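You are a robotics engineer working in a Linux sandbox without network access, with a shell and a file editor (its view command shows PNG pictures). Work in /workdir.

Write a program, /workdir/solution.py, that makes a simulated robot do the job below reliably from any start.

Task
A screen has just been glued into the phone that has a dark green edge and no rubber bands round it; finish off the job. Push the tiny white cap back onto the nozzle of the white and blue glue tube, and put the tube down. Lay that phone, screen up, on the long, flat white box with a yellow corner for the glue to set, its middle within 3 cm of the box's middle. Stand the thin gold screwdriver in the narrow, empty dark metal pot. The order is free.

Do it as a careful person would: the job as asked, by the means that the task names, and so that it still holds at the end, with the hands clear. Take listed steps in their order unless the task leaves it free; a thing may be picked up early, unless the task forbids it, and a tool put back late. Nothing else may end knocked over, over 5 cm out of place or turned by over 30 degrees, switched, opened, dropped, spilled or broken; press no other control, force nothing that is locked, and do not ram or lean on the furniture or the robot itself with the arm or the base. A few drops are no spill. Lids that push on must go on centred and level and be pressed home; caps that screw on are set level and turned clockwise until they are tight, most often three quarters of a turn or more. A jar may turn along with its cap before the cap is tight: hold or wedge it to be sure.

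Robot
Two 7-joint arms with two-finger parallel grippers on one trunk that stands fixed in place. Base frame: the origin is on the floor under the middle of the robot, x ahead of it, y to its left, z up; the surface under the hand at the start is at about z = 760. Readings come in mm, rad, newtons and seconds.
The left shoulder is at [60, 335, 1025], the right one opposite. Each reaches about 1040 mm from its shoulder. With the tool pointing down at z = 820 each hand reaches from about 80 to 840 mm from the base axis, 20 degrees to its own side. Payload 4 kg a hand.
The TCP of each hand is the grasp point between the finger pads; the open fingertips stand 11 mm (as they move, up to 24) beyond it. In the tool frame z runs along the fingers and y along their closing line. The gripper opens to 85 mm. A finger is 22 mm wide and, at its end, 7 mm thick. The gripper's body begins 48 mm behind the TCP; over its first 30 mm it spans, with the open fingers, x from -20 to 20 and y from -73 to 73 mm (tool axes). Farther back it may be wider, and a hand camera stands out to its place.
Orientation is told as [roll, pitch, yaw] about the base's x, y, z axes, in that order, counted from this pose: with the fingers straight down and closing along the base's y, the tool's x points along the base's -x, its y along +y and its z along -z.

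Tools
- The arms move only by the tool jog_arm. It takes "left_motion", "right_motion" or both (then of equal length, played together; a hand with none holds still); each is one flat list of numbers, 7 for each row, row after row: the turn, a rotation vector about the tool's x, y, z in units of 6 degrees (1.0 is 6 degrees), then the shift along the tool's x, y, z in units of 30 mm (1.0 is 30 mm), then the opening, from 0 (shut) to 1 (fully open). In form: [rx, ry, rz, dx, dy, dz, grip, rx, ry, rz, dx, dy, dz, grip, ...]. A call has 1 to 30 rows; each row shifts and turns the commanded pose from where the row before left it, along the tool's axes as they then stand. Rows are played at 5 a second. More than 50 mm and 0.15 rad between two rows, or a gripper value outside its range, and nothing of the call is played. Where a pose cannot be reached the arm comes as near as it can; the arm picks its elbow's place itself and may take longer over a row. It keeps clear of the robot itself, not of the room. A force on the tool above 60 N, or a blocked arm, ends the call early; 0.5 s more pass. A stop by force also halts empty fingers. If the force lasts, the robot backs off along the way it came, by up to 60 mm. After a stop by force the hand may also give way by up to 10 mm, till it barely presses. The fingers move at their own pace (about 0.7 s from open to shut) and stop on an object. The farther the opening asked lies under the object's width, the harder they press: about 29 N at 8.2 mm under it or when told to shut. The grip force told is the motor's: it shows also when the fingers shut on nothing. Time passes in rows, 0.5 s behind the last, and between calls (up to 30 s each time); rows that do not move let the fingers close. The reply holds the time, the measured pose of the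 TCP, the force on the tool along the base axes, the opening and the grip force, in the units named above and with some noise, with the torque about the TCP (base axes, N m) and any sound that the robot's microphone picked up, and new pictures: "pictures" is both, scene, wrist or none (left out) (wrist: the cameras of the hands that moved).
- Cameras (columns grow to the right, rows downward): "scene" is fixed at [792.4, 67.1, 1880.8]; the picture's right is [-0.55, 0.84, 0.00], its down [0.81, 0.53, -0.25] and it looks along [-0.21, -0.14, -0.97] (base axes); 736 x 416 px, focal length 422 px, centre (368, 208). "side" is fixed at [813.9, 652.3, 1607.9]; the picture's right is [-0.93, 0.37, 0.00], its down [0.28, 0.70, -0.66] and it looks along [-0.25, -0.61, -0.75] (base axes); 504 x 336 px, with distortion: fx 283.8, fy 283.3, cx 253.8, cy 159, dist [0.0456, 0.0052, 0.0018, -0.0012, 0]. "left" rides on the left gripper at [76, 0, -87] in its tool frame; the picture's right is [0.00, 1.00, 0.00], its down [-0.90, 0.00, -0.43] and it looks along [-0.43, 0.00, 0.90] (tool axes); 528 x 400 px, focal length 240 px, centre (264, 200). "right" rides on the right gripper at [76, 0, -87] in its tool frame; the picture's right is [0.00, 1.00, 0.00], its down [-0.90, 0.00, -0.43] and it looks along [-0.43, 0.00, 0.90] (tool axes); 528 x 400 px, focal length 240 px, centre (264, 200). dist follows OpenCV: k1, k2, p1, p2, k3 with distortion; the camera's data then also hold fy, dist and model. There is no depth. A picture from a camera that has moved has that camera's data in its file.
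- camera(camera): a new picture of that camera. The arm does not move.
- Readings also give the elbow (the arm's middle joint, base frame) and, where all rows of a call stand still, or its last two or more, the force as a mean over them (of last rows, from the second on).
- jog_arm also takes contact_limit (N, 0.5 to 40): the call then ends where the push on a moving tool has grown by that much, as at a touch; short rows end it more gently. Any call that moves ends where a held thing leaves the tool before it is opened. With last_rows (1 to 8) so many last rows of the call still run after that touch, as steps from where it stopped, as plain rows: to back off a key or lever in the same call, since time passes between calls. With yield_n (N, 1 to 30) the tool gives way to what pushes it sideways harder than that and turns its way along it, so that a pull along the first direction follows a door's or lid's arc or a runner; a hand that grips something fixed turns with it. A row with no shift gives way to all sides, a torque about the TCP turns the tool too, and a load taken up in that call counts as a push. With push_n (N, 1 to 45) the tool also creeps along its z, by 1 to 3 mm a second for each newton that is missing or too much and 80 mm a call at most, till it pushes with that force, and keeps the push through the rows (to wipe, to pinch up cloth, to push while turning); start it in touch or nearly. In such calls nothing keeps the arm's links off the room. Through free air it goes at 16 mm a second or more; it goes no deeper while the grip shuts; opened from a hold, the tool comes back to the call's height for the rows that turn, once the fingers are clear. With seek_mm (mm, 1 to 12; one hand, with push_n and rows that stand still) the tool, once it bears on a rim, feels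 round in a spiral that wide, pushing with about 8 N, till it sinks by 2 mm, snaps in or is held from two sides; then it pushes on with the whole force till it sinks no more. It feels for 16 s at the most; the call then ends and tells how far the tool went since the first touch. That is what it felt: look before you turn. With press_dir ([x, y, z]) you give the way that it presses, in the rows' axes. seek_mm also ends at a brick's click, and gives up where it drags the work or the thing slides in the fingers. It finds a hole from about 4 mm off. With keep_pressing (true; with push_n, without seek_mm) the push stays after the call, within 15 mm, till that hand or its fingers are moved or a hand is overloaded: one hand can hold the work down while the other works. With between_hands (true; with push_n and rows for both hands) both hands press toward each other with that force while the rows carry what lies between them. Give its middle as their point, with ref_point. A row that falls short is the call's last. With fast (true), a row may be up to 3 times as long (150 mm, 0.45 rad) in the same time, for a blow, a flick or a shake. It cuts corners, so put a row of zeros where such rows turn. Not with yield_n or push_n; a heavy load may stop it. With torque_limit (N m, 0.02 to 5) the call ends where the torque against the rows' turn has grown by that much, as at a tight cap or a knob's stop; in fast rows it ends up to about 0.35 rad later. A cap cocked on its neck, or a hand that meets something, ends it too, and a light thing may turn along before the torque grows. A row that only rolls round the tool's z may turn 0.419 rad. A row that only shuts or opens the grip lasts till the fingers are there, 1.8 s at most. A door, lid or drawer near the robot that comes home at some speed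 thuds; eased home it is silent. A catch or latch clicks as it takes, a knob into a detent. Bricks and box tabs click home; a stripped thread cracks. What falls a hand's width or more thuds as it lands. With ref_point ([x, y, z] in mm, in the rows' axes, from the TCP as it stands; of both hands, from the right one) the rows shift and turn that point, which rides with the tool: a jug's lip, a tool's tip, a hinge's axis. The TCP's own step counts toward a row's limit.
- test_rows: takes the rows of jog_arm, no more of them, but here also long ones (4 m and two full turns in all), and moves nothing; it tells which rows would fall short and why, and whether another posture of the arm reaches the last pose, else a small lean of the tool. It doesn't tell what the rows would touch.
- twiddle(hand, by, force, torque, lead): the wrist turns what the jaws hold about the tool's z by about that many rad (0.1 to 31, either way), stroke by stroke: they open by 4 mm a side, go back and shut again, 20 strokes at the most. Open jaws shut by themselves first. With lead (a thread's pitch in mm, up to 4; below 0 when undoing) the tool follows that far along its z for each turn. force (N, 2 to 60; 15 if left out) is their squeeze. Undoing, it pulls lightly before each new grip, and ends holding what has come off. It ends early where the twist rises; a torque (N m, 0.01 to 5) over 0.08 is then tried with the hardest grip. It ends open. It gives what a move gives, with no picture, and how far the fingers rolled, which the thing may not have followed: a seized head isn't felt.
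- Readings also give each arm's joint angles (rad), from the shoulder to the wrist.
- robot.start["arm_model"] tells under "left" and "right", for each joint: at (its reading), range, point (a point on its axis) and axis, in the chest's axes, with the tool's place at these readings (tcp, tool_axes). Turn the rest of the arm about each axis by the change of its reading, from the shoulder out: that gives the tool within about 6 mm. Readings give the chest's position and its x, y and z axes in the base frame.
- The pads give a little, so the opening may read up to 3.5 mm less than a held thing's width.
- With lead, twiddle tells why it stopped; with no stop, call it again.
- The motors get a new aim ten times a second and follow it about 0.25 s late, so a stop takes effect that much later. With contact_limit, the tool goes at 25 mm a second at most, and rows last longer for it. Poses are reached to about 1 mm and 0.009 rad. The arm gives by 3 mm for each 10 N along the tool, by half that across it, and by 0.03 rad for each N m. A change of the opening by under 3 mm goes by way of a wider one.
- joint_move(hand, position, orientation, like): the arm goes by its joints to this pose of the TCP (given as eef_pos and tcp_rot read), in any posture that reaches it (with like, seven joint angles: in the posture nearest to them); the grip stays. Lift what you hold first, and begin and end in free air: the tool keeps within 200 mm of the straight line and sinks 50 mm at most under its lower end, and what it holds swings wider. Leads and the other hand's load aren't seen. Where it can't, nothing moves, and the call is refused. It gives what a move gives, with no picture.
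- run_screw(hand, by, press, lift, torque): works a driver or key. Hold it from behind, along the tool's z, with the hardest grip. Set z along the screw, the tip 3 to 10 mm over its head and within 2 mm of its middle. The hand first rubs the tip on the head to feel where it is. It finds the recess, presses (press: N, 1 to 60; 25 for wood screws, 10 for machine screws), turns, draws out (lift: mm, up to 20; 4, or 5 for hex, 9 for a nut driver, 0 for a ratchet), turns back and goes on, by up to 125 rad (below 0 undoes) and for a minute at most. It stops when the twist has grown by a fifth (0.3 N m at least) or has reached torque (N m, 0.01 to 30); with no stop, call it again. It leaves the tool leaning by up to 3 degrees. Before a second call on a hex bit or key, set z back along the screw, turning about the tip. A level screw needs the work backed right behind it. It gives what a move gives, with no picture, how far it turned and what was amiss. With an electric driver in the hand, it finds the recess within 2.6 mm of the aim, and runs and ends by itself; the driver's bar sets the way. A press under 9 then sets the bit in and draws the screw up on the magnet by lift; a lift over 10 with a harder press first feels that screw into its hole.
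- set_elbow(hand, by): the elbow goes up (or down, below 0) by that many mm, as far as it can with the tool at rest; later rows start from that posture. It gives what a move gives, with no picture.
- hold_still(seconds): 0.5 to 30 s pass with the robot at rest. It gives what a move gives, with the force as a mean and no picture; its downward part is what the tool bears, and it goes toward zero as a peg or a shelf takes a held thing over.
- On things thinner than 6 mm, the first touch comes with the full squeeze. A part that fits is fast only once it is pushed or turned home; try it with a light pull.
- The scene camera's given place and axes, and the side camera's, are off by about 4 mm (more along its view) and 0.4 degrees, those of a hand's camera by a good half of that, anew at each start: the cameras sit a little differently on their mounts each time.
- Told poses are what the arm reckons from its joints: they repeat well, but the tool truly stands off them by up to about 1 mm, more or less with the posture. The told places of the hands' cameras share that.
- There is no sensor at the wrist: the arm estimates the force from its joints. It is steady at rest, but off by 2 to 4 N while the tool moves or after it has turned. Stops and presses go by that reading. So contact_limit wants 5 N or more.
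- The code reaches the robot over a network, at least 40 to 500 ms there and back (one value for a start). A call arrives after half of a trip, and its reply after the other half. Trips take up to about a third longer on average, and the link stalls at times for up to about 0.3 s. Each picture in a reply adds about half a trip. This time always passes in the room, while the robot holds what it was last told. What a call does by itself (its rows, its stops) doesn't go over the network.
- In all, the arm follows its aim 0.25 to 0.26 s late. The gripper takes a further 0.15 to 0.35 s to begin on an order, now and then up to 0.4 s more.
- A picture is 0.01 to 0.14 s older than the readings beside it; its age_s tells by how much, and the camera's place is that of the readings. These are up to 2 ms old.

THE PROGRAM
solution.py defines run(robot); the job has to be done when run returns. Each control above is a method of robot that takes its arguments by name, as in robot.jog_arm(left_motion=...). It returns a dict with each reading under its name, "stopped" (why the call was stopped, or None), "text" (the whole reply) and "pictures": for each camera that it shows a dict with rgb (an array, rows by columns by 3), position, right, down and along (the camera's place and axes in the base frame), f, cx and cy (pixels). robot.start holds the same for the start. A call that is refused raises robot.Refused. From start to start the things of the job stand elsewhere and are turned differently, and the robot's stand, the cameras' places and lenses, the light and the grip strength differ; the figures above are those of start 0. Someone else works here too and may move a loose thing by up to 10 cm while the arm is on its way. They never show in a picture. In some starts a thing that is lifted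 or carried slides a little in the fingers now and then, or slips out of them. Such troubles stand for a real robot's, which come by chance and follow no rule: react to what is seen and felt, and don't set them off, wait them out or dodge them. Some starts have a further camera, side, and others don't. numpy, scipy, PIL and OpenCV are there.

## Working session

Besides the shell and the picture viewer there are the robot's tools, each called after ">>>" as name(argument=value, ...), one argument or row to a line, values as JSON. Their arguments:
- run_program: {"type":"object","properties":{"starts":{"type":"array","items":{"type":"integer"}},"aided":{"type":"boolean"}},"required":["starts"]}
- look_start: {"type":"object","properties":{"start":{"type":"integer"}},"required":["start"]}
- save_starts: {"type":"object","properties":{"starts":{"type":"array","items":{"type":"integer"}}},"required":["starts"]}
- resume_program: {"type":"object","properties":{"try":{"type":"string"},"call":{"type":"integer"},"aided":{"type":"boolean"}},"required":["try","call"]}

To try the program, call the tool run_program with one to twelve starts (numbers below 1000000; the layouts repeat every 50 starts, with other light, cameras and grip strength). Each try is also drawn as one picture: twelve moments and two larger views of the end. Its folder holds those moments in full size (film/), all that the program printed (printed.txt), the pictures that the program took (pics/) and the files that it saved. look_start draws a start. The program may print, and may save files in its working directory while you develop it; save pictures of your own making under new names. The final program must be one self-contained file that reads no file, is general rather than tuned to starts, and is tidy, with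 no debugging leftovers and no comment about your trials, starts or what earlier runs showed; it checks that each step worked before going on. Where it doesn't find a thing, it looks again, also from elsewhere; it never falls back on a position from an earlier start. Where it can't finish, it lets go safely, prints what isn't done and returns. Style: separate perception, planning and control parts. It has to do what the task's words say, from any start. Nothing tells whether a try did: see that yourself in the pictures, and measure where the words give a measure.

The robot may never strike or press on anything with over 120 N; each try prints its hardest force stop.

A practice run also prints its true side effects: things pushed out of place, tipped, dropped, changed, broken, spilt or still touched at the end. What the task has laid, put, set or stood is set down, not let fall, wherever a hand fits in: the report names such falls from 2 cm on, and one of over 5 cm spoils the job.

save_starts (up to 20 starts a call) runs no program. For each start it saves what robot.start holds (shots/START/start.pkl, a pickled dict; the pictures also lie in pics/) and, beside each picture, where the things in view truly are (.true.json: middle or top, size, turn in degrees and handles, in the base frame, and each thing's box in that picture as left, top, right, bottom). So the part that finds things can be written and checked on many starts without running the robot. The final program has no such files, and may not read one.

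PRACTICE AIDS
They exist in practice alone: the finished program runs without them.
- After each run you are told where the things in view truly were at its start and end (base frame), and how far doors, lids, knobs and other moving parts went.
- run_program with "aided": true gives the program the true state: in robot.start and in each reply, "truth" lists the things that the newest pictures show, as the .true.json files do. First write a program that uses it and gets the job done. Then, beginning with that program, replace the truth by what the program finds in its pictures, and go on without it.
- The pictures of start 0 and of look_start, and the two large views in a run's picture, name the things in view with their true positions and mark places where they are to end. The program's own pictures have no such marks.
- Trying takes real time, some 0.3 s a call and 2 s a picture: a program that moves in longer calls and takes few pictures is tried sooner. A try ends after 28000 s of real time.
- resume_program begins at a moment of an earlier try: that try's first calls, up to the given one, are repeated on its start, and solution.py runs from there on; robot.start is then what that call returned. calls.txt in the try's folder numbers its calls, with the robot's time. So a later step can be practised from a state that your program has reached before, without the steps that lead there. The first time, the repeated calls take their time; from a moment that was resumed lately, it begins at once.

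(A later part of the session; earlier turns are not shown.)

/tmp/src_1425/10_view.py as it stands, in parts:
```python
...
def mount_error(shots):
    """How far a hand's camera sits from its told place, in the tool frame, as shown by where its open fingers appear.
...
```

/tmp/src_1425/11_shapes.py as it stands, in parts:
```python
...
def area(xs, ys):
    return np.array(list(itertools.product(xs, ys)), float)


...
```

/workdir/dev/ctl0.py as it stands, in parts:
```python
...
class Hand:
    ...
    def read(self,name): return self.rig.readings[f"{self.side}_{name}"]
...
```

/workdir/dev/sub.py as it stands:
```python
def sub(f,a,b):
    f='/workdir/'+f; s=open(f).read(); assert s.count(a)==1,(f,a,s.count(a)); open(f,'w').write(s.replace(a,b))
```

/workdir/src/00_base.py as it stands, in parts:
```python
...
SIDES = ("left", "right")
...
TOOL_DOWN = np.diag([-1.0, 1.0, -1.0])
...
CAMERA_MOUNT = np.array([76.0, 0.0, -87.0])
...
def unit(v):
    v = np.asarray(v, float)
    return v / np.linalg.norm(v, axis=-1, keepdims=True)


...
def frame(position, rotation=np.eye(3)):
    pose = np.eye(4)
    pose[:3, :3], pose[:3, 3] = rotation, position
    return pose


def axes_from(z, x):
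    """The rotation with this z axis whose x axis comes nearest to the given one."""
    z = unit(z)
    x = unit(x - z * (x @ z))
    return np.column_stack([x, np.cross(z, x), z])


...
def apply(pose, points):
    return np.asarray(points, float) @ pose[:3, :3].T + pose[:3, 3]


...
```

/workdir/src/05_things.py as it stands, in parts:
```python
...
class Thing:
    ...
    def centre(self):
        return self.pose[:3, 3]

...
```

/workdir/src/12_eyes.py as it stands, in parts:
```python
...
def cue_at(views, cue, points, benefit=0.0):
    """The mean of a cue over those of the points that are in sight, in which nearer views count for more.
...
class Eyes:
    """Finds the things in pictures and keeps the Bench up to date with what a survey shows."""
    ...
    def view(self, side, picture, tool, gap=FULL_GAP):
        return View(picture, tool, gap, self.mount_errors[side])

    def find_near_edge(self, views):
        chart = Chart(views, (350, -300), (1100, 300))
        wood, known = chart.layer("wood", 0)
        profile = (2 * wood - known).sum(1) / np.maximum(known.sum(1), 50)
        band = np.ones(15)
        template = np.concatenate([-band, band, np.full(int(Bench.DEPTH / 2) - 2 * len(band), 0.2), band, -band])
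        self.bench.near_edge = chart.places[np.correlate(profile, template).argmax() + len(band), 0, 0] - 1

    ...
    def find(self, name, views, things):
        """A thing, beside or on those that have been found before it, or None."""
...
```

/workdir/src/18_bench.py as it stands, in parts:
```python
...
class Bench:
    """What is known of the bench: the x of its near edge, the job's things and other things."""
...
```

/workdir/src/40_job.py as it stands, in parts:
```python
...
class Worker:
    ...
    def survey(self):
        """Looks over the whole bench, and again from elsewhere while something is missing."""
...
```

View /tmp/b.png

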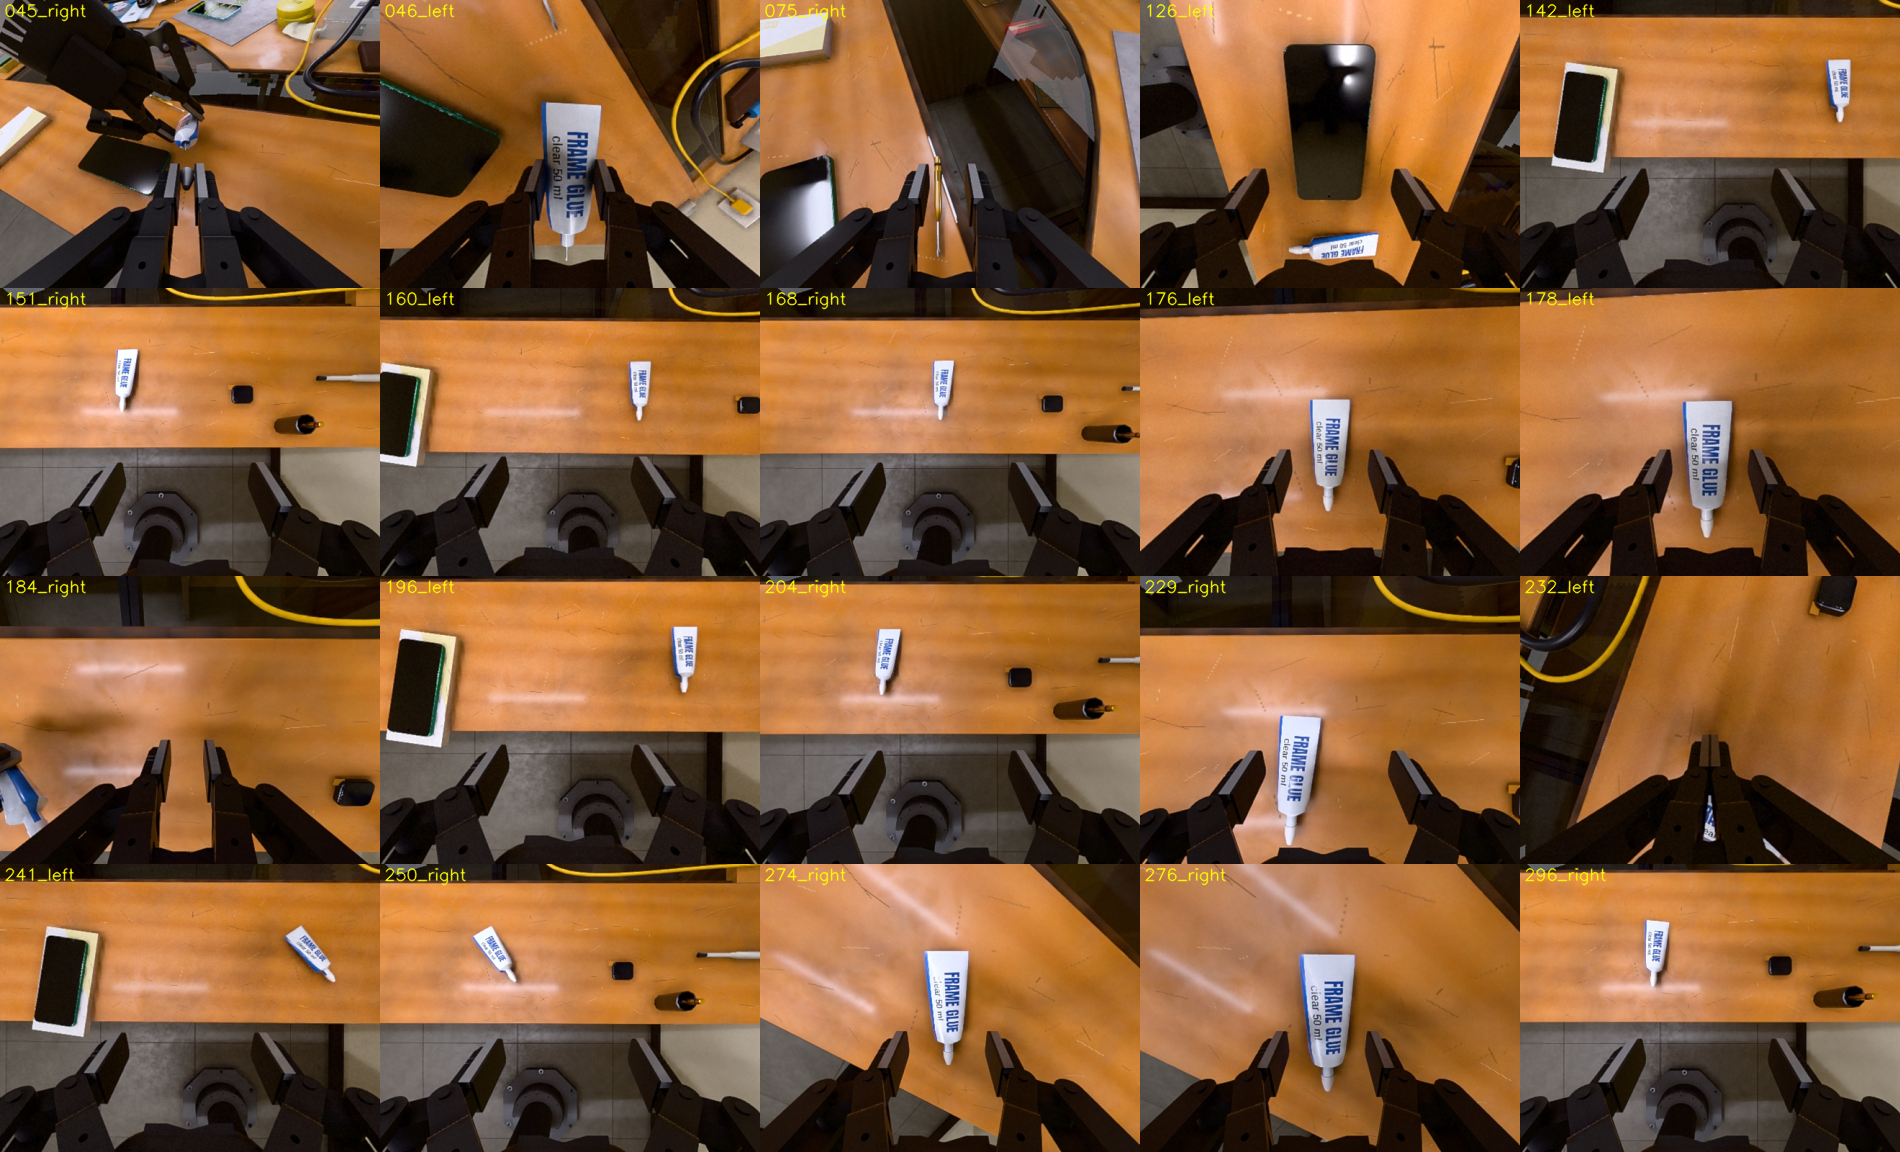

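```bash
cd /workdir && ls dev
```

```text
aided.sh
build.sh
crop.py
ctl0.py
e1.py
e2.py
e3.py
e4.py
e5.py
e6.py
elb.py
endcheck.py
exp.sh
face.py
final.sh
fuzz.py
fuzzfar.py
h1.py
h2.py
h3.py
hflip.py
hoff.py
job0.py
lg.sh
lib0.py
log.py
m1.png
m2.png
mock.py
mont.py
pe.py
pk.py
solution_031.py
solution_038.py
stub.py
sub.py
summ.py
t1.py
t2.py
tc.py
td.py
tdr.py
th.py
tj.py
tk.py
tm.py
tri.py
truth.py
ts.py
ts.sh
tsr.py
zoom.py
```

```bash
cd /workdir
cp -r src /tmp/src_1620; cat dev/face.py; echo ------; cat dev/tsr.py; echo -----; cat runs/039_start44/pics/151_right.json
```

```text
import sys; exec(open('/workdir/dev/pe.py').read())
part=int(sys.argv[1]); out=[]
runs=sorted(sum([glob.glob(f'/workdir/runs/0{n}_start*') for n in (27,28,30,32)],[]))[part::2]
for r in runs:
    fs=sorted(glob.glob(f'{r}/*survey_[lr]*.pkl'),key=lambda f:int(os.path.basename(f)[:3]))
    for i in range(0,len(fs)-5,6):
        views=[getview(f) for f in fs[i:i+6]]
        t=views[-1].truth.get('tube')
        if t is None: continue
        tube=refined(Thing.lying('tube',t.centre,t.yaw),views)[0]
        out.append((r.split('/')[-1],i//6,lies_face_down(tube,views),*np.round(NOTES[-1][2:],3).tolist()))
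a=np.array([o[3:] for o in out]); print(len(out),'contrast',np.sort(a[:,0])[[0,1,2,len(a)//2,-1]],'ratio',np.sort(a[:,1])[[0,1,2,len(a)//2,-1]],[o for o in out if o[2]])
if part==0:
    import json
    def V(n):
        f='/workdir/runs/033_start154/pics/'+n; p=json.load(open(f+'.json')); p['rgb']=cv2.imread(f+'.png')[:,:,::-1].copy(); return View(p)
    for names,c,y in ((['066_left','068_left','070_left','074_right','076_right','079_right'],None,None),(['143_left','145_left','147_left','150_right','152_right','155_right'],(718,-89),166)):
        vs=[V(n) for n in names]; e=Eyes(Bench(near_edge=569)); tube=e.find('tube',vs,{})
        print(tube.centre.round(),round(np.degrees(tube.yaw)),lies_face_down(tube,vs),NOTES[-1][2:])
        for v in vs: lies_face_down(tube,[v]); print('   ',np.round(NOTES[-1][2:],2))
------
exec(open('/workdir/dev/pe.py').read())
R=[r for f in sorted(glob.glob(f'/tmp/ts_{sys.argv[1]}_*.pkl')) for r in pickle.load(open(f,'rb'))]
print(len(R),'surveys; time',np.mean([r['dt'] for r in R]).round(1),'edge',sorted(set(int(r['edge']) for r in R)))
for n in SIZES:
    E=[];G=[];F=[];bad=[]
    for r in R:
        if n not in r['truth']: continue
        t=Thing(n,r['truth'][n],SIZES[n]); f=r['things'].get(n); f=None if f is None else Thing(n,f,SIZES[n])
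        gone=(n=='cap' and (np.linalg.norm(t.centre-cap_seat(r['truth']['tube'])[:3,3])<8 or t.centre[2]>772 or t.centre[2]<700)) or (n=='driver' and t.centre[2]>800)
        near=[(g,q) for a,p,g,q in r['notes'] if a==n and np.linalg.norm(p[:3,3]-t.centre)<8 and not gone]
        far=[(g*g*q,round(float(g),2),round(float(q),2),r['name'][:6],p[:3,3].round().astype(int).tolist()) for a,p,g,q in r['notes'] if a==n and (gone or np.linalg.norm(p[:3,3]-t.centre)>40)]
        if near: G.append(max(near,key=lambda x:x[0]**2*x[1]))
        if far: F.append(max(far))
        if gone:
            if f is not None: bad.append(f"{r['name'][:6]} false {f.centre.round()}")
            if not r['capped' if n=='cap' else 'potted'] and t.centre[2]>700: bad.append(f"{r['name'][:6]} unstowed")
            continue
        if n in('cap','driver') and r['capped' if n=='cap' else 'potted']: bad.append(f"{r['name'][:6]} STOWED")
        if f is None: bad.append(f"{r['name'][:6]} missed {t.centre.round()}"); continue
        dy=0 if n in('pot','cap') else np.degrees(wrap(f.yaw-t.yaw,np.pi if n in('phone','box') else 2*np.pi)); d=f.centre-t.centre
        if np.linalg.norm(d)>5 or abs(dy)>4 or f.upright!=t.upright: bad.append(f"{r['name'][:6]} {d.round()} {dy:.0f} up{int(f.upright)}{int(t.upright)}")
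        else: E.append([*d,dy])
    if E: print(n,len(E),'err',np.mean(E,0).round(1),np.std(E,0).round(1),'true min/med',np.min(G,0).round(2),np.median(G,0).round(2),'false',[x[1:] for x in sorted(F)[-2:]])
    if bad: print('    BAD',len(bad),'; '.join(bad[:10]))

from collections import Counter
C=Counter()
for r in R:
    w=next((np.array(t['centre']) for t in r['raw'].values() if t['name']=='watch display'),None)
    for p,sz in r['clutter']:
        d=p[:3,3]-w; k='watch' if np.linalg.norm(d)<12 else 'brush' if np.linalg.norm(d[:2]-[32,-228])<25 else 'parts' if d[1]<-240 else None
        C[k]+=1
        if k is None: print(r['name'][:6],p[:2,3].round().astype(int),np.round(sz[:2]).astype(int),end='; ')
print(C)

for key,n in(('on','cap'),('in','driver')):
    A={True:[],False:[]}
    for r in R:
        t=r['truth'][n][:3,3]; gone=np.linalg.norm(t-cap_seat(r['truth']['tube'])[:3,3])<8 if n=='cap' else t[2]>800
        A[bool(gone)]+=[(round(float(g-q),2),r['name']) for a,p,g,q in r['notes'] if a==key]
    print(key,'yes',sorted(A[True])[:4],'no',sorted(A[False])[-4:])
-----
{"position": [599.5, -179.2, 1094.1], "right": [-0.0039, -1.0, -0.0], "down": [-1.0, 0.0039, 0.0043], "along": [-0.0043, 0.0, -1.0], "f": 239.9, "cx": 264.0, "cy": 200.0, "age_s": 0.039}
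```

```bash
cd /workdir && nproc && cat > dev/replay.py <<'E'
"""Surveys of unaided runs, rebuilt from their pictures. surveys(run) -> list of {side: [(picture, tool)]}"""
import sys,glob,json,os,pickle,cv2,numpy as np
NOTES=[]
def NOTE(*a,**k): NOTES.append(a)
for _f in sorted(glob.glob('/workdir/src/*.py')): exec(open(_f).read())
A=np.array([[0,1,0],unit([-0.9,0,-0.43]),unit([-0.43,0,0.9])])
def shot(j):
    p=json.load(open(j)); R=np.array([p[k] for k in('right','down','along')]).T@A
    R=axes_from(R[:,2],R[:,0]); p['file']=j
    for k in('right','down','along','position'): p[k]=np.array(p[k])
    return p,frame(p['position']-R@CAMERA_MOUNT,R)
def load(s):
    s[0]['rgb']=cv2.imread(s[0]['file'][:-4]+'png')[:,:,::-1].copy(); return s
def surveys(run):
    js=sorted((f for f in glob.glob(run+'/pics/*.json') if f.endswith(('left.json','right.json')) and not os.path.basename(f).startswith('000')),key=lambda f:int(os.path.basename(f).split('_')[0]))
    S=[shot(j) for j in js]; out=[]; i=0
    high=[abs(p['position'][2]-1095)<30 and abs(p['right'][1]+1)<0.01 for p,_ in S]
    while i+6<=len(S):
        if all(high[i:i+6]) and ['left' in os.path.basename(j) for j in js[i:i+6]]==[True]*3+[False]*3:
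            out.append({'left':[load(s) for s in S[i:i+3]],'right':[load(s) for s in S[i+3:i+6]]}); i+=6
        else: i+=1
    return out
E
cat > /tmp/r44.py <<'E'
exec(open('/workdir/dev/replay.py').read())
SV=surveys('/workdir/runs/039_start44'); print(len(SV))
e=Eyes(Bench())
for k,s in enumerate(SV):
    e.mount_errors={side:mount_error(SV[0][side]) for side in SIDES} if k==0 else e.mount_errors
    views=[e.view(side,*sh) for side in s for sh in s[side]]
    e.find_near_edge(views); e.bench.capped=False; tube=e.find('tube',views,{})
    def pale(vs,aside): return cue_at(vs,"pale",apply(tube.pose,np.insert(area(range(55,62),(-aside,aside)),2,0,1)))
    print(k,os.path.basename(s['left'][0][0]['file']),tube.centre.round(1),np.degrees(tube.yaw).round(1),round(pale(views,3.5),2),round(pale(views,11),2),[(round(pale([v],3.5),2),round(pale([v],11),2)) for v in views])
E
python3 /tmp/r44.py | sed 's/np.float[0-9]*//g'
```

```text
2
8
0 007_left.json [699.4 -61.9 768. ] 179.4 0.35 0.12 [((0.46), (0.0)), ((0.53), (0.0)), ((0.0), (0.0)), ((0.2), (0.17)), ((0.45), (0.31)), ((0.22), (0.0))]
1 142_left.json [705.1 -61.3 768. ] 177.8 0.75 0.01 [((1.0), (0.01)), ((0.0), (0.0)), ((0.0), (0.0)), ((0.64), (0.0)), ((0.67), (0.02)), ((0.0), (0.0))]
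2 160_left.json [705.9 -61.9 768. ] 177.1 0.98 0.18 [((1.0), (0.0)), ((1.0), (0.01)), ((0.0), (0.0)), ((0.99), (0.48)), ((0.0), (0.15)), ((0.91), (0.01))]
3 196_left.json [705.1 -46.4 768. ] 174.1 0.94 0.04 [((0.99), (0.14)), ((1.0), (0.0)), ((0.0), (0.0)), ((0.86), (0.0)), ((0.99), (0.0)), ((0.0), (0.0))]
4 213_left.json [705.9 -45.1 768. ] 176.7 0.82 0.15 [((1.0), (0.0)), ((1.0), (0.01)), ((0.0), (0.0)), ((0.66), (0.36)), ((0.69), (0.17)), ((1.0), (0.0))]
5 241_left.json [702.7 -43.9 768. ] -144.0 0.74 0.0 [((1.0), (0.0)), ((0.0), (0.0)), ((0.0), (0.0)), ((0.66), (0.0)), ((0.63), (0.0)), ((0.0), (0.0))]
6 259_left.json [702.6 -43.8 768. ] -144.5 0.99 0.06 [((1.0), (0.0)), ((1.0), (0.0)), ((0.0), (0.0)), ((0.99), (0.2)), ((0.54), (0.0)), ((0.98), (0.0))]
7 287_left.json [698.9 -61.2 768. ] 177.2 0.94 0.13 [((0.84), (0.44)), ((0.0), (0.0)), ((0.0), (0.0)), ((0.97), (0.0)), ((1.0), (0.0)), ((0.0), (0.0))]
```

```bash
cd /workdir && cat > /tmp/r44.py <<'E'
exec(open('/workdir/dev/replay.py').read())
SV=surveys('/workdir/runs/039_start44'); print(len(SV))
e=Eyes(Bench())
for k,s in enumerate(SV):
    if k==1: e.bench.capped=e.bench.potted=True
    if k in(2,4,6): s={side:SV[k-1][side]+s[side] for side in SIDES}
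    NOTES.clear()
    e.survey(s); b=e.bench
    print(k,'capped',b.capped,'potted',b.potted,'fd',b.tube_face_down,'missing',b.missing,{n:(t.centre.round().tolist(),round(float(np.degrees(t.yaw)))) for n,t in b.things.items()})
    print('     ',[(n[0],n[1][:3,3].round().tolist(),np.round(n[2:],2).tolist()) for n in NOTES if n[0] in('on','cap')][:6])
E
python3 /tmp/r44.py | sed 's/np.float[0-9]*//g'; grep -n "NOTE(" src/*.py
```

```text
8
0 capped False potted False fd False missing [] {'box': ([644.0, 407.0, 769.0], 172), 'phone': ([689.0, 98.0, 764.0], 90), 'tube': ([699.0, -62.0, 768.0], 179), 'pot': ([611.0, -358.0, 795.0], 0), 'driver': ([829.0, 84.0, 764.0], -109), 'cap': ([679.0, -150.0, 769.0], 0)}
src/12_eyes.py:134:    NOTE("beyond", phone, scores.max())
src/12_eyes.py:157:    NOTE("on", tube, pale(3.5), pale(11))
src/12_eyes.py:167:    NOTE("face", tube, middle, ends / (middle + 1e-6))
src/12_eyes.py:177:    NOTE("in", pot, max(cue_at(views, "gold", handle) + cue_at(views, "wood", handle) for handle in handles), 0)
src/12_eyes.py:218:                    NOTE(name, thing, agreement, quality)
src/12_eyes.py:292:            NOTE(thing.name, thing, agreement, 0, np.linalg.norm(place - middle))
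src/12_eyes.py:300:        NOTE(thing.name, found, agreement, quality, np.linalg.norm(place - middle), fits)
src/12_eyes.py:309:        NOTE(thing.name, thing, cue_at([view], cue, apply(thing.pose, points), 4), refined(thing, [view])[1], 0)
src/12_eyes.py:324:    NOTE(thing.name, thing.at(pose @ offset), quality)
src/12_eyes.py:335:    NOTE("nozzle", tube, quality, *across @ (pose - tube.pose)[:3, 3])Traceback (most recent call last):
  File "/tmp/r44.py", line 10, in <module>
    print('     ',[(n[0],n[1][:3,3].round().tolist(),np.round(n[2:],2).tolist()) for n in NOTES if n[0] in('on','cap')][:6])
                         ~~~~^^^^^^
TypeError: 'Thing' object is not subscriptable
```

```bash
cd /workdir && sed -i "s/n\[1\]\[:3,3\]/n[1].centre/; s/in('on','cap')/in('on','cap','tube')/; s/\[:6\])/[:14])/" /tmp/r44.py && python3 /tmp/r44.py | sed 's/np.float[0-9]*//g'
```

```text
8
0 capped False potted False fd False missing [] {'box': ([644.0, 407.0, 769.0], 172), 'phone': ([689.0, 98.0, 764.0], 90), 'tube': ([699.0, -62.0, 768.0], 179), 'pot': ([611.0, -358.0, 795.0], 0), 'driver': ([829.0, 84.0, 764.0], -109), 'cap': ([679.0, -150.0, 769.0], 0)}
      [('tube', [699.0, -62.0, 768.0], [0.88, 0.41]), ('tube', [709.0, -61.0, 768.0], [0.88, 0.22]), ('tube', [739.0, -61.0, 768.0], [0.61, 0.17]), ('tube', [713.0, -62.0, 768.0], [0.61, 0.27]), ('tube', [663.0, -65.0, 768.0], [0.53, 0.14]), ('tube', [669.0, -63.0, 768.0], [0.53, 0.14]), ('on', [699.0, -62.0, 768.0], [0.35, 0.12]), ('cap', [679.0, -150.0, 769.0], [0.92, 0.25]), ('cap', [675.0, -149.0, 765.0], [0.92, 0.17]), ('cap', [677.0, -152.0, 765.0], [0.92, 0.17]), ('cap', [679.0, -153.0, 765.0], [0.92, 0.21]), ('cap', [678.0, -147.0, 765.0], [0.92, 0.11]), ('cap', [677.0, -148.0, 765.0], [0.92, 0.12]), ('cap', [681.0, -146.0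, 765.0], [0.92, 0.2])]
1 capped True potted True fd False missing [] {'box': ([644.0, 408.0, 769.0], 172), 'phone': ([644.0, 410.0, 782.0], 171), 'tube': ([705.0, -61.0, 768.0], 178), 'pot': ([611.0, -357.0, 795.0], 0)}
      [('tube', [705.0, -61.0, 768.0], [0.85, 0.37]), ('tube', [717.0, -64.0, 768.0], [0.85, 0.21]), ('tube', [745.0, -66.0, 768.0], [0.61, 0.18]), ('tube', [723.0, -63.0, 768.0], [0.61, 0.2]), ('tube', [675.0, -66.0, 768.0], [0.54, 0.21]), ('tube', [674.0, -62.0, 768.0], [0.54, 0.14]), ('on', [705.0, -61.0, 768.0], [0.75, 0.01])]
2 capped True potted True fd False missing [] {'box': ([644.0, 408.0, 769.0], 172), 'phone': ([644.0, 410.0, 782.0], 171), 'tube': ([706.0, -62.0, 768.0], 178), 'pot': ([611.0, -357.0, 795.0], 0)}
      [('tube', [706.0, -62.0, 768.0], [0.85, 0.38]), ('tube', [716.0, -64.0, 768.0], [0.85, 0.22]), ('tube', [745.0, -66.0, 768.0], [0.61, 0.18]), ('tube', [722.0, -63.0, 768.0], [0.61, 0.22]), ('tube', [669.0, -62.0, 768.0], [0.56, 0.17]), ('tube', [677.0, -59.0, 768.0], [0.56, 0.15]), ('on', [706.0, -62.0, 768.0], [0.86, 0.1])]
3 capped True potted True fd False missing [] {'box': ([644.0, 407.0, 769.0], 172), 'phone': ([644.0, 410.0, 782.0], 171), 'tube': ([705.0, -46.0, 768.0], 174), 'pot': ([611.0, -358.0, 795.0], 0)}
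      [('tube', [705.0, -46.0, 768.0], [0.86, 0.36]), ('tube', [717.0, -48.0, 768.0], [0.86, 0.2]), ('tube', [743.0, -51.0, 768.0], [0.62, 0.17]), ('tube', [729.0, -49.0, 768.0], [0.62, 0.17]), ('tube', [673.0, -44.0, 768.0], [0.54, 0.18]), ('tube', [677.0, -41.0, 768.0], [0.54, 0.14]), ('on', [705.0, -46.0, 768.0], [0.94, 0.04])]
4 capped True potted True fd False missing [] {'box': ([644.0, 407.0, 769.0], 172), 'phone': ([644.0, 410.0, 782.0], 171), 'tube': ([705.0, -46.0, 768.0], 175), 'pot': ([611.0, -358.0, 795.0], 0)}
      [('tube', [705.0, -46.0, 768.0], [0.86, 0.36]), ('tube', [717.0, -49.0, 768.0], [0.86, 0.21]), ('tube', [746.0, -51.0, 768.0], [0.6, 0.17]), ('tube', [732.0, -49.0, 768.0], [0.6, 0.17]), ('tube', [676.0, -49.0, 768.0], [0.56, 0.2]), ('tube', [678.0, -43.0, 768.0], [0.56, 0.14]), ('on', [705.0, -46.0, 768.0], [0.88, 0.09])]
5 capped True potted True fd False missing [] {'box': ([644.0, 408.0, 769.0], 172), 'phone': ([644.0, 410.0, 782.0], 171), 'tube': ([703.0, -44.0, 768.0], -144), 'pot': ([611.0, -357.0, 795.0], 0)}
      [('tube', [703.0, -44.0, 768.0], [0.88, 0.42]), ('tube', [711.0, -37.0, 768.0], [0.88, 0.24]), ('tube', [733.0, -19.0, 768.0], [0.58, 0.19]), ('tube', [715.0, -35.0, 768.0], [0.58, 0.26]), ('tube', [673.0, -64.0, 768.0], [0.57, 0.16]), ('tube', [676.0, -59.0, 768.0], [0.57, 0.16]), ('on', [703.0, -44.0, 768.0], [0.74, 0.0])]
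6 capped True potted True fd False missing [] {'box': ([644.0, 408.0, 769.0], 172), 'phone': ([644.0, 410.0, 782.0], 171), 'tube': ([703.0, -44.0, 768.0], -144), 'pot': ([611.0, -357.0, 795.0], 0)}
      [('tube', [703.0, -44.0, 768.0], [0.89, 0.43]), ('tube', [710.0, -36.0, 768.0], [0.89, 0.24]), ('tube', [734.0, -19.0, 768.0], [0.59, 0.18]), ('tube', [715.0, -35.0, 768.0], [0.59, 0.27]), ('tube', [675.0, -65.0, 768.0], [0.59, 0.16]), ('tube', [682.0, -59.0, 768.0], [0.59, 0.17]), ('on', [703.0, -44.0, 768.0], [0.89, 0.04])]
7 capped True potted True fd False missing [] {'box': ([644.0, 407.0, 769.0], 172), 'phone': ([644.0, 410.0, 782.0], 171), 'tube': ([699.0, -61.0, 768.0], 177), 'pot': ([611.0, -358.0, 795.0], 0)}
      [('tube', [699.0, -61.0, 768.0], [0.88, 0.39]), ('tube', [710.0, -61.0, 768.0], [0.88, 0.22]), ('tube', [731.0, -62.0, 768.0], [0.61, 0.18]), ('tube', [717.0, -62.0, 768.0], [0.61, 0.23]), ('tube', [663.0, -62.0, 768.0], [0.56, 0.16]), ('tube', [670.0, -58.0, 768.0], [0.56, 0.15]), ('on', [699.0, -61.0, 768.0], [0.94, 0.13])]
```

>>> save_starts(
  starts=[44],
)

```text
shots/44: start.pkl, pics/000_scene.true.json, pics/000_right.true.json, pics/000_left.true.json, pics/000_side.true.json
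```

```bash
cd /workdir && cat > /tmp/m44.py <<'E'
exec(open('/workdir/dev/replay.py').read())
st=pickle.load(open('/workdir/shots/44/start.pkl','rb'))
for side in SIDES:
    tool=frame(st[side+'_eef_pos'],Rotation.from_euler('xyz',st[side+'_tcp_rot']).as_matrix()@TOOL_DOWN)
    p=st['pictures'][side]
    print(side,apply(np.linalg.inv(tool),p['position']).round(2),(np.array([p[k] for k in('right','down','along')])@tool[:3,:3]).round(4).tolist(),p['f'],p['cx'],p['cy'],p['rgb'].shape,p['rgb'].dtype,[k for k in p if k!='rgb'])
    q=cv2.imread(f'/workdir/runs/039_start44/pics/000_{side}.png')[:,:,::-1]
    print(np.abs(q.astype(int)-p['rgb']).mean(), json.load(open(f'/workdir/runs/039_start44/pics/000_{side}.json')))
SV=surveys('/workdir/runs/039_start44')
print({side:mount_error(SV[0][side]).round(2) for side in SIDES})
E
python3 /tmp/m44.py
```

```text
left [ 75.31  -1.05 -86.38] [[-0.0003, 1.0, -0.0014], [-0.9023, -0.0009, -0.4311], [-0.4311, 0.0012, 0.9023]] 239.9 264.0 200.0 (400, 528, 3) uint8 ['position', 'right', 'down', 'along', 'f', 'cx', 'cy', 'age_s']
0.0 {'position': [425.4, 208.8, 1136.6], 'right': [0.0023, 1.0, 0.0014], 'down': [0.9019, -0.0027, 0.432], 'along': [0.432, 0.0003, -0.9019], 'f': 239.9, 'cx': 264.0, 'cy': 200.0, 'age_s': 0.027}
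right [ 75.33   0.95 -86.65] [[0.0007, 1.0, -0.0004], [-0.9034, 0.0004, -0.4291], [-0.4291, 0.0007, 0.9034]] 239.9 264.0 200.0 (400, 528, 3) uint8 ['position', 'right', 'down', 'along', 'f', 'cx', 'cy', 'age_s']
0.0 {'position': [332.1, -212.5, 1187.1], 'right': [0.0013, 1.0, 0.0004], 'down': [0.9025, -0.0014, 0.4309], 'along': [0.4309, -0.0002, -0.9025], 'f': 239.9, 'cx': 264.0, 'cy': 200.0, 'age_s': 0.045}
{'left': array([-3.04,  0.16,  1.68]), 'right': array([0.24, 2.16, 4.  ])}
```

```bash
cd /workdir && python3 - <<'E'
exec(open('dev/sub.py').read())
sub('dev/replay.py',"""def shot(j):
    p=json.load(open(j)); R=np.array([p[k] for k in('right','down','along')]).T@A
    R=axes_from(R[:,2],R[:,0]); p['file']=j
    for k in('right','down','along','position'): p[k]=np.array(p[k])
    return p,frame(p['position']-R@CAMERA_MOUNT,R)""","""MOUNTS={}
def mount(start,side):
    if (start,side) not in MOUNTS:
        f=f'/workdir/shots/{start}/start.pkl'; m=(CAMERA_MOUNT,A)
        if os.path.exists(f):
            st=pickle.load(open(f,'rb')); p=st['pictures'][side]
            tool=frame(st[side+'_eef_pos'],Rotation.from_euler('xyz',st[side+'_tcp_rot']).as_matrix()@TOOL_DOWN)
            m=apply(np.linalg.inv(tool),p['position']),np.array([p[k] for k in('right','down','along')])@tool[:3,:3]
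        MOUNTS[start,side]=m
    return MOUNTS[start,side]
def shot(j):
    M,A=mount(j.split('_start')[1].split('/')[0],j.split('_')[-1][:-5])
    p=json.load(open(j)); R=np.array([p[k] for k in('right','down','along')]).T@A
    R=axes_from(R[:,2],R[:,0]); p['file']=j
    for k in('right','down','along','position'): p[k]=np.array(p[k])
    return p,frame(p['position']-R@M,R)""")
E
sed -i "s/\[:14\])/[:7])/" /tmp/r44.py; python3 /tmp/r44.py | sed 's/np.float[0-9]*//g' | cut -c1-420
```

```text
8
0 capped False potted False fd False missing [] {'box': ([644.0, 406.0, 769.0], 172), 'phone': ([690.0, 97.0, 764.0], 90), 'tube': ([700.0, -60.0, 768.0], 179), 'pot': ([611.0, -356.0, 795.0], 0), 'driver': ([830.0, 86.0, 764.0], -109), 'cap': ([680.0, -148.0, 769.0], 0)}
      [('tube', [700.0, -60.0, 768.0], [0.87, 0.35]), ('tube', [710.0, -63.0, 768.0], [0.87, 0.19]), ('tube', [736.0, -62.0, 768.0], [0.61, 0.16]), ('tube', [721.0, -62.0, 768.0], [0.61, 0.21]), ('tube', [664.0, -65.0, 768.0], [0.51, 0.13]), ('tube', [670.0, -65.0, 768.0], [0.51, 0.13]), ('on', [700.0, -60.0, 768.0], [0.33, 0.1])]
1 capped True potted True fd False missing [] {'box': ([644.0, 407.0, 769.0], 172), 'phone': ([645.0, 409.0, 782.0], 171), 'tube': ([706.0, -61.0, 768.0], 175), 'pot': ([611.0, -356.0, 795.0], 0)}
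      [('tube', [706.0, -61.0, 768.0], [0.83, 0.33]), ('tube', [717.0, -63.0, 768.0], [0.83, 0.2]), ('tube', [746.0, -64.0, 768.0], [0.58, 0.16]), ('tube', [729.0, -61.0, 768.0], [0.58, 0.2]), ('tube', [668.0, -56.0, 768.0], [0.53, 0.15]), ('tube', [677.0, -57.0, 768.0], [0.53, 0.14]), ('on', [706.0, -61.0, 768.0], [0.83, 0.14])]
2 capped True potted True fd False missing [] {'box': ([645.0, 407.0, 769.0], 172), 'phone': ([644.0, 409.0, 782.0], 171), 'tube': ([706.0, -61.0, 768.0], 176), 'pot': ([611.0, -356.0, 795.0], 0)}
      [('tube', [706.0, -61.0, 768.0], [0.83, 0.34]), ('tube', [716.0, -64.0, 768.0], [0.83, 0.2]), ('tube', [744.0, -64.0, 768.0], [0.6, 0.16]), ('tube', [725.0, -61.0, 768.0], [0.6, 0.21]), ('tube', [668.0, -56.0, 768.0], [0.53, 0.15]), ('tube', [677.0, -58.0, 768.0], [0.53, 0.14]), ('on', [706.0, -61.0, 768.0], [0.79, 0.29])]
3 capped True potted True fd False missing [] {'box': ([645.0, 406.0, 769.0], 172), 'phone': ([645.0, 409.0, 782.0], 171), 'tube': ([706.0, -45.0, 768.0], 174), 'pot': ([611.0, -357.0, 795.0], 0)}
      [('tube', [706.0, -45.0, 768.0], [0.81, 0.32]), ('tube', [717.0, -51.0, 768.0], [0.81, 0.19]), ('tube', [741.0, -50.0, 768.0], [0.6, 0.15]), ('tube', [727.0, -46.0, 768.0], [0.6, 0.19]), ('tube', [676.0, -49.0, 768.0], [0.51, 0.18]), ('tube', [677.0, -40.0, 768.0], [0.51, 0.13]), ('on', [706.0, -45.0, 768.0], [0.78, 0.14])]
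4 capped False potted True fd False missing ['cap'] {'box': ([645.0, 406.0, 769.0], 172), 'phone': ([644.0, 409.0, 782.0], 171), 'tube': ([706.0, -49.0, 768.0], 178), 'pot': ([611.0, -356.0, 795.0], 0)}
      [('tube', [706.0, -49.0, 768.0], [0.81, 0.34]), ('tube', [717.0, -50.0, 768.0], [0.81, 0.2]), ('tube', [747.0, -50.0, 768.0], [0.58, 0.15]), ('tube', [730.0, -46.0, 768.0], [0.58, 0.18]), ('tube', [676.0, -49.0, 768.0], [0.53, 0.18]), ('tube', [677.0, -47.0, 768.0], [0.53, 0.14]), ('on', [706.0, -49.0, 768.0], [0.57, 0.36])]
5 capped True potted True fd False missing [] {'box': ([645.0, 407.0, 769.0], 172), 'phone': ([644.0, 409.0, 782.0], 171), 'tube': ([705.0, -41.0, 768.0], -144), 'pot': ([611.0, -356.0, 795.0], 0)}
      [('tube', [705.0, -41.0, 768.0], [0.87, 0.35]), ('tube', [710.0, -38.0, 768.0], [0.87, 0.24]), ('tube', [732.0, -20.0, 768.0], [0.59, 0.18]), ('tube', [718.0, -32.0, 768.0], [0.59, 0.24]), ('tube', [670.0, -63.0, 768.0], [0.54, 0.14]), ('tube', [679.0, -58.0, 768.0], [0.54, 0.15]), ('on', [705.0, -41.0, 768.0], [0.82, 0.09])]
6 capped True potted True fd False missing [] {'box': ([645.0, 407.0, 769.0], 172), 'phone': ([644.0, 409.0, 782.0], 171), 'tube': ([704.0, -42.0, 768.0], -145), 'pot': ([611.0, -356.0, 795.0], 0)}
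      [('tube', [704.0, -42.0, 768.0], [0.88, 0.37]), ('tube', [710.0, -37.0, 768.0], [0.88, 0.24]), ('tube', [732.0, -21.0, 768.0], [0.6, 0.18]), ('tube', [718.0, -33.0, 768.0], [0.6, 0.25]), ('tube', [683.0, -64.0, 768.0], [0.56, 0.17]), ('tube', [682.0, -59.0, 768.0], [0.56, 0.15]), ('on', [704.0, -42.0, 768.0], [0.93, 0.14])]
7 capped True potted True fd False missing [] {'box': ([645.0, 406.0, 769.0], 172), 'phone': ([644.0, 409.0, 782.0], 171), 'tube': ([700.0, -60.0, 768.0], 177), 'pot': ([611.0, -356.0, 795.0], 0)}
      [('tube', [700.0, -60.0, 768.0], [0.85, 0.34]), ('tube', [711.0, -60.0, 768.0], [0.85, 0.18]), ('tube', [731.0, -62.0, 768.0], [0.6, 0.16]), ('tube', [722.0, -62.0, 768.0], [0.6, 0.2]), ('tube', [663.0, -65.0, 768.0], [0.52, 0.14]), ('tube', [671.0, -62.0, 768.0], [0.52, 0.14]), ('on', [700.0, -60.0, 768.0], [0.84, 0.14])]
```

>>> save_starts(
  starts=[35,36,37,38,39,40,41,42,43,45,46,102,106,119,120,122,124,125,126,127],
)

```text
shots/35: start.pkl, pics/000_scene.true.json, pics/000_right.true.json, pics/000_left.true.json, pics/000_side.true.json
shots/36: start.pkl, pics/000_scene.true.json, pics/000_right.true.json, pics/000_left.true.json, pics/000_side.true.json
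shots/37: start.pkl, pics/000_scene.true.json, pics/000_right.true.json, pics/000_left.true.json, pics/000_side.true.json
shots/38: start.pkl, pics/000_scene.true.json, pics/000_right.true.json, pics/000_left.true.json, pics/000_side.true.json
shots/39: start.pkl, pics/000_scene.true.json, pics/000_right.true.json, pics/000_left.true.json, pics/000_side.true.json
shots/40: start.pkl, pics/000_scene.true.json, pics/000_right.true.json, pics/000_left.true.json, pics/000_side.true.json
shots/41: start.pkl, pics/000_scene.true.json, pics/000_right.true.json, pics/000_left.true.json, pics/000_side.true.json
shots/42: start.pkl, pics/000_scene.true.json, pics/000_right.true.json, pics/000_left.true.json, pics/000_side.true.json
shots/43: start.pkl, pics/000_scene.true.json, pics/000_right.true.json, pics/000_left.true.json, pics/000_side.true.json
shots/45: start.pkl, pics/000_scene.true.json, pics/000_right.true.json, pics/000_left.true.json, pics/000_side.true.json
shots/46: start.pkl, pics/000_scene.true.json, pics/000_right.true.json, pics/000_left.true.json, pics/000_side.true.json
shots/102: start.pkl, pics/000_scene.true.json, pics/000_right.true.json, pics/000_left.true.json, pics/000_side.true.json
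shots/106: start.pkl, pics/000_scene.true.json, pics/000_right.true.json, pics/000_left.true.json, pics/000_side.true.json
shots/119: start.pkl, pics/000_scene.true.json, pics/000_right.true.json, pics/000_left.true.json, pics/000_side.true.json
shots/120: start.pkl, pics/000_scene.true.json, pics/000_right.true.json, pics/000_left.true.json, pics/000_side.true.json
shots/122: start.pkl, pics/000_scene.true.json, pics/000_right.true.json, pics/000_left.true.json, pics/000_side.true.json
shots/124: start.pkl, pics/000_scene.true.json, pics/000_right.true.json, pics/000_left.true.json, pics/000_side.true.json
shots/125: start.pkl, pics/000_scene.true.json, pics/000_right.true.json, pics/000_left.true.json, pics/000_side.true.json
shots/126: start.pkl, pics/000_scene.true.json, pics/000_right.true.json, pics/000_left.true.json, pics/000_side.true.json
shots/127: start.pkl, pics/000_scene.true.json, pics/000_right.true.json, pics/000_left.true.json, pics/000_side.true.json
```

>>> save_starts(
  starts=[128,84,108,109,110,111,112,113,114,115,116,117,118,154,130,155,121,165,123],
)

```text
shots/128: start.pkl, pics/000_scene.true.json, pics/000_right.true.json, pics/000_left.true.json, pics/000_side.true.json
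shots/84: start.pkl, pics/000_scene.true.json, pics/000_right.true.json, pics/000_left.true.json, pics/000_side.true.json
shots/108: start.pkl, pics/000_scene.true.json, pics/000_right.true.json, pics/000_left.true.json, pics/000_side.true.json
shots/109: start.pkl, pics/000_scene.true.json, pics/000_right.true.json, pics/000_left.true.json, pics/000_side.true.json
shots/110: start.pkl, pics/000_scene.true.json, pics/000_right.true.json, pics/000_left.true.json, pics/000_side.true.json
shots/111: start.pkl, pics/000_scene.true.json, pics/000_right.true.json, pics/000_left.true.json, pics/000_side.true.json
shots/112: start.pkl, pics/000_scene.true.json, pics/000_right.true.json, pics/000_left.true.json, pics/000_side.true.json
shots/113: start.pkl, pics/000_scene.true.json, pics/000_right.true.json, pics/000_left.true.json, pics/000_side.true.json
shots/114: start.pkl, pics/000_scene.true.json, pics/000_right.true.json, pics/000_left.true.json, pics/000_side.true.json
shots/115: start.pkl, pics/000_scene.true.json, pics/000_right.true.json, pics/000_left.true.json, pics/000_side.true.json
shots/116: start.pkl, pics/000_scene.true.json, pics/000_right.true.json, pics/000_left.true.json, pics/000_side.true.json
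shots/117: start.pkl, pics/000_scene.true.json, pics/000_right.true.json, pics/000_left.true.json, pics/000_side.true.json
shots/118: start.pkl, pics/000_scene.true.json, pics/000_right.true.json, pics/000_left.true.json, pics/000_side.true.json
shots/154: start.pkl, pics/000_scene.true.json, pics/000_right.true.json, pics/000_left.true.json, pics/000_side.true.json
shots/130: start.pkl, pics/000_scene.true.json, pics/000_right.true.json, pics/000_left.true.json, pics/000_side.true.json
shots/155: start.pkl, pics/000_scene.true.json, pics/000_right.true.json, pics/000_left.true.json, pics/000_side.true.json
shots/121: start.pkl, pics/000_scene.true.json, pics/000_right.true.json, pics/000_left.true.json, pics/000_side.true.json
shots/165: start.pkl, pics/000_scene.true.json, pics/000_right.true.json, pics/000_left.true.json, pics/000_side.true.json
shots/123: start.pkl, pics/000_scene.true.json, pics/000_right.true.json, pics/000_left.true.json, pics/000_side.true.json
```

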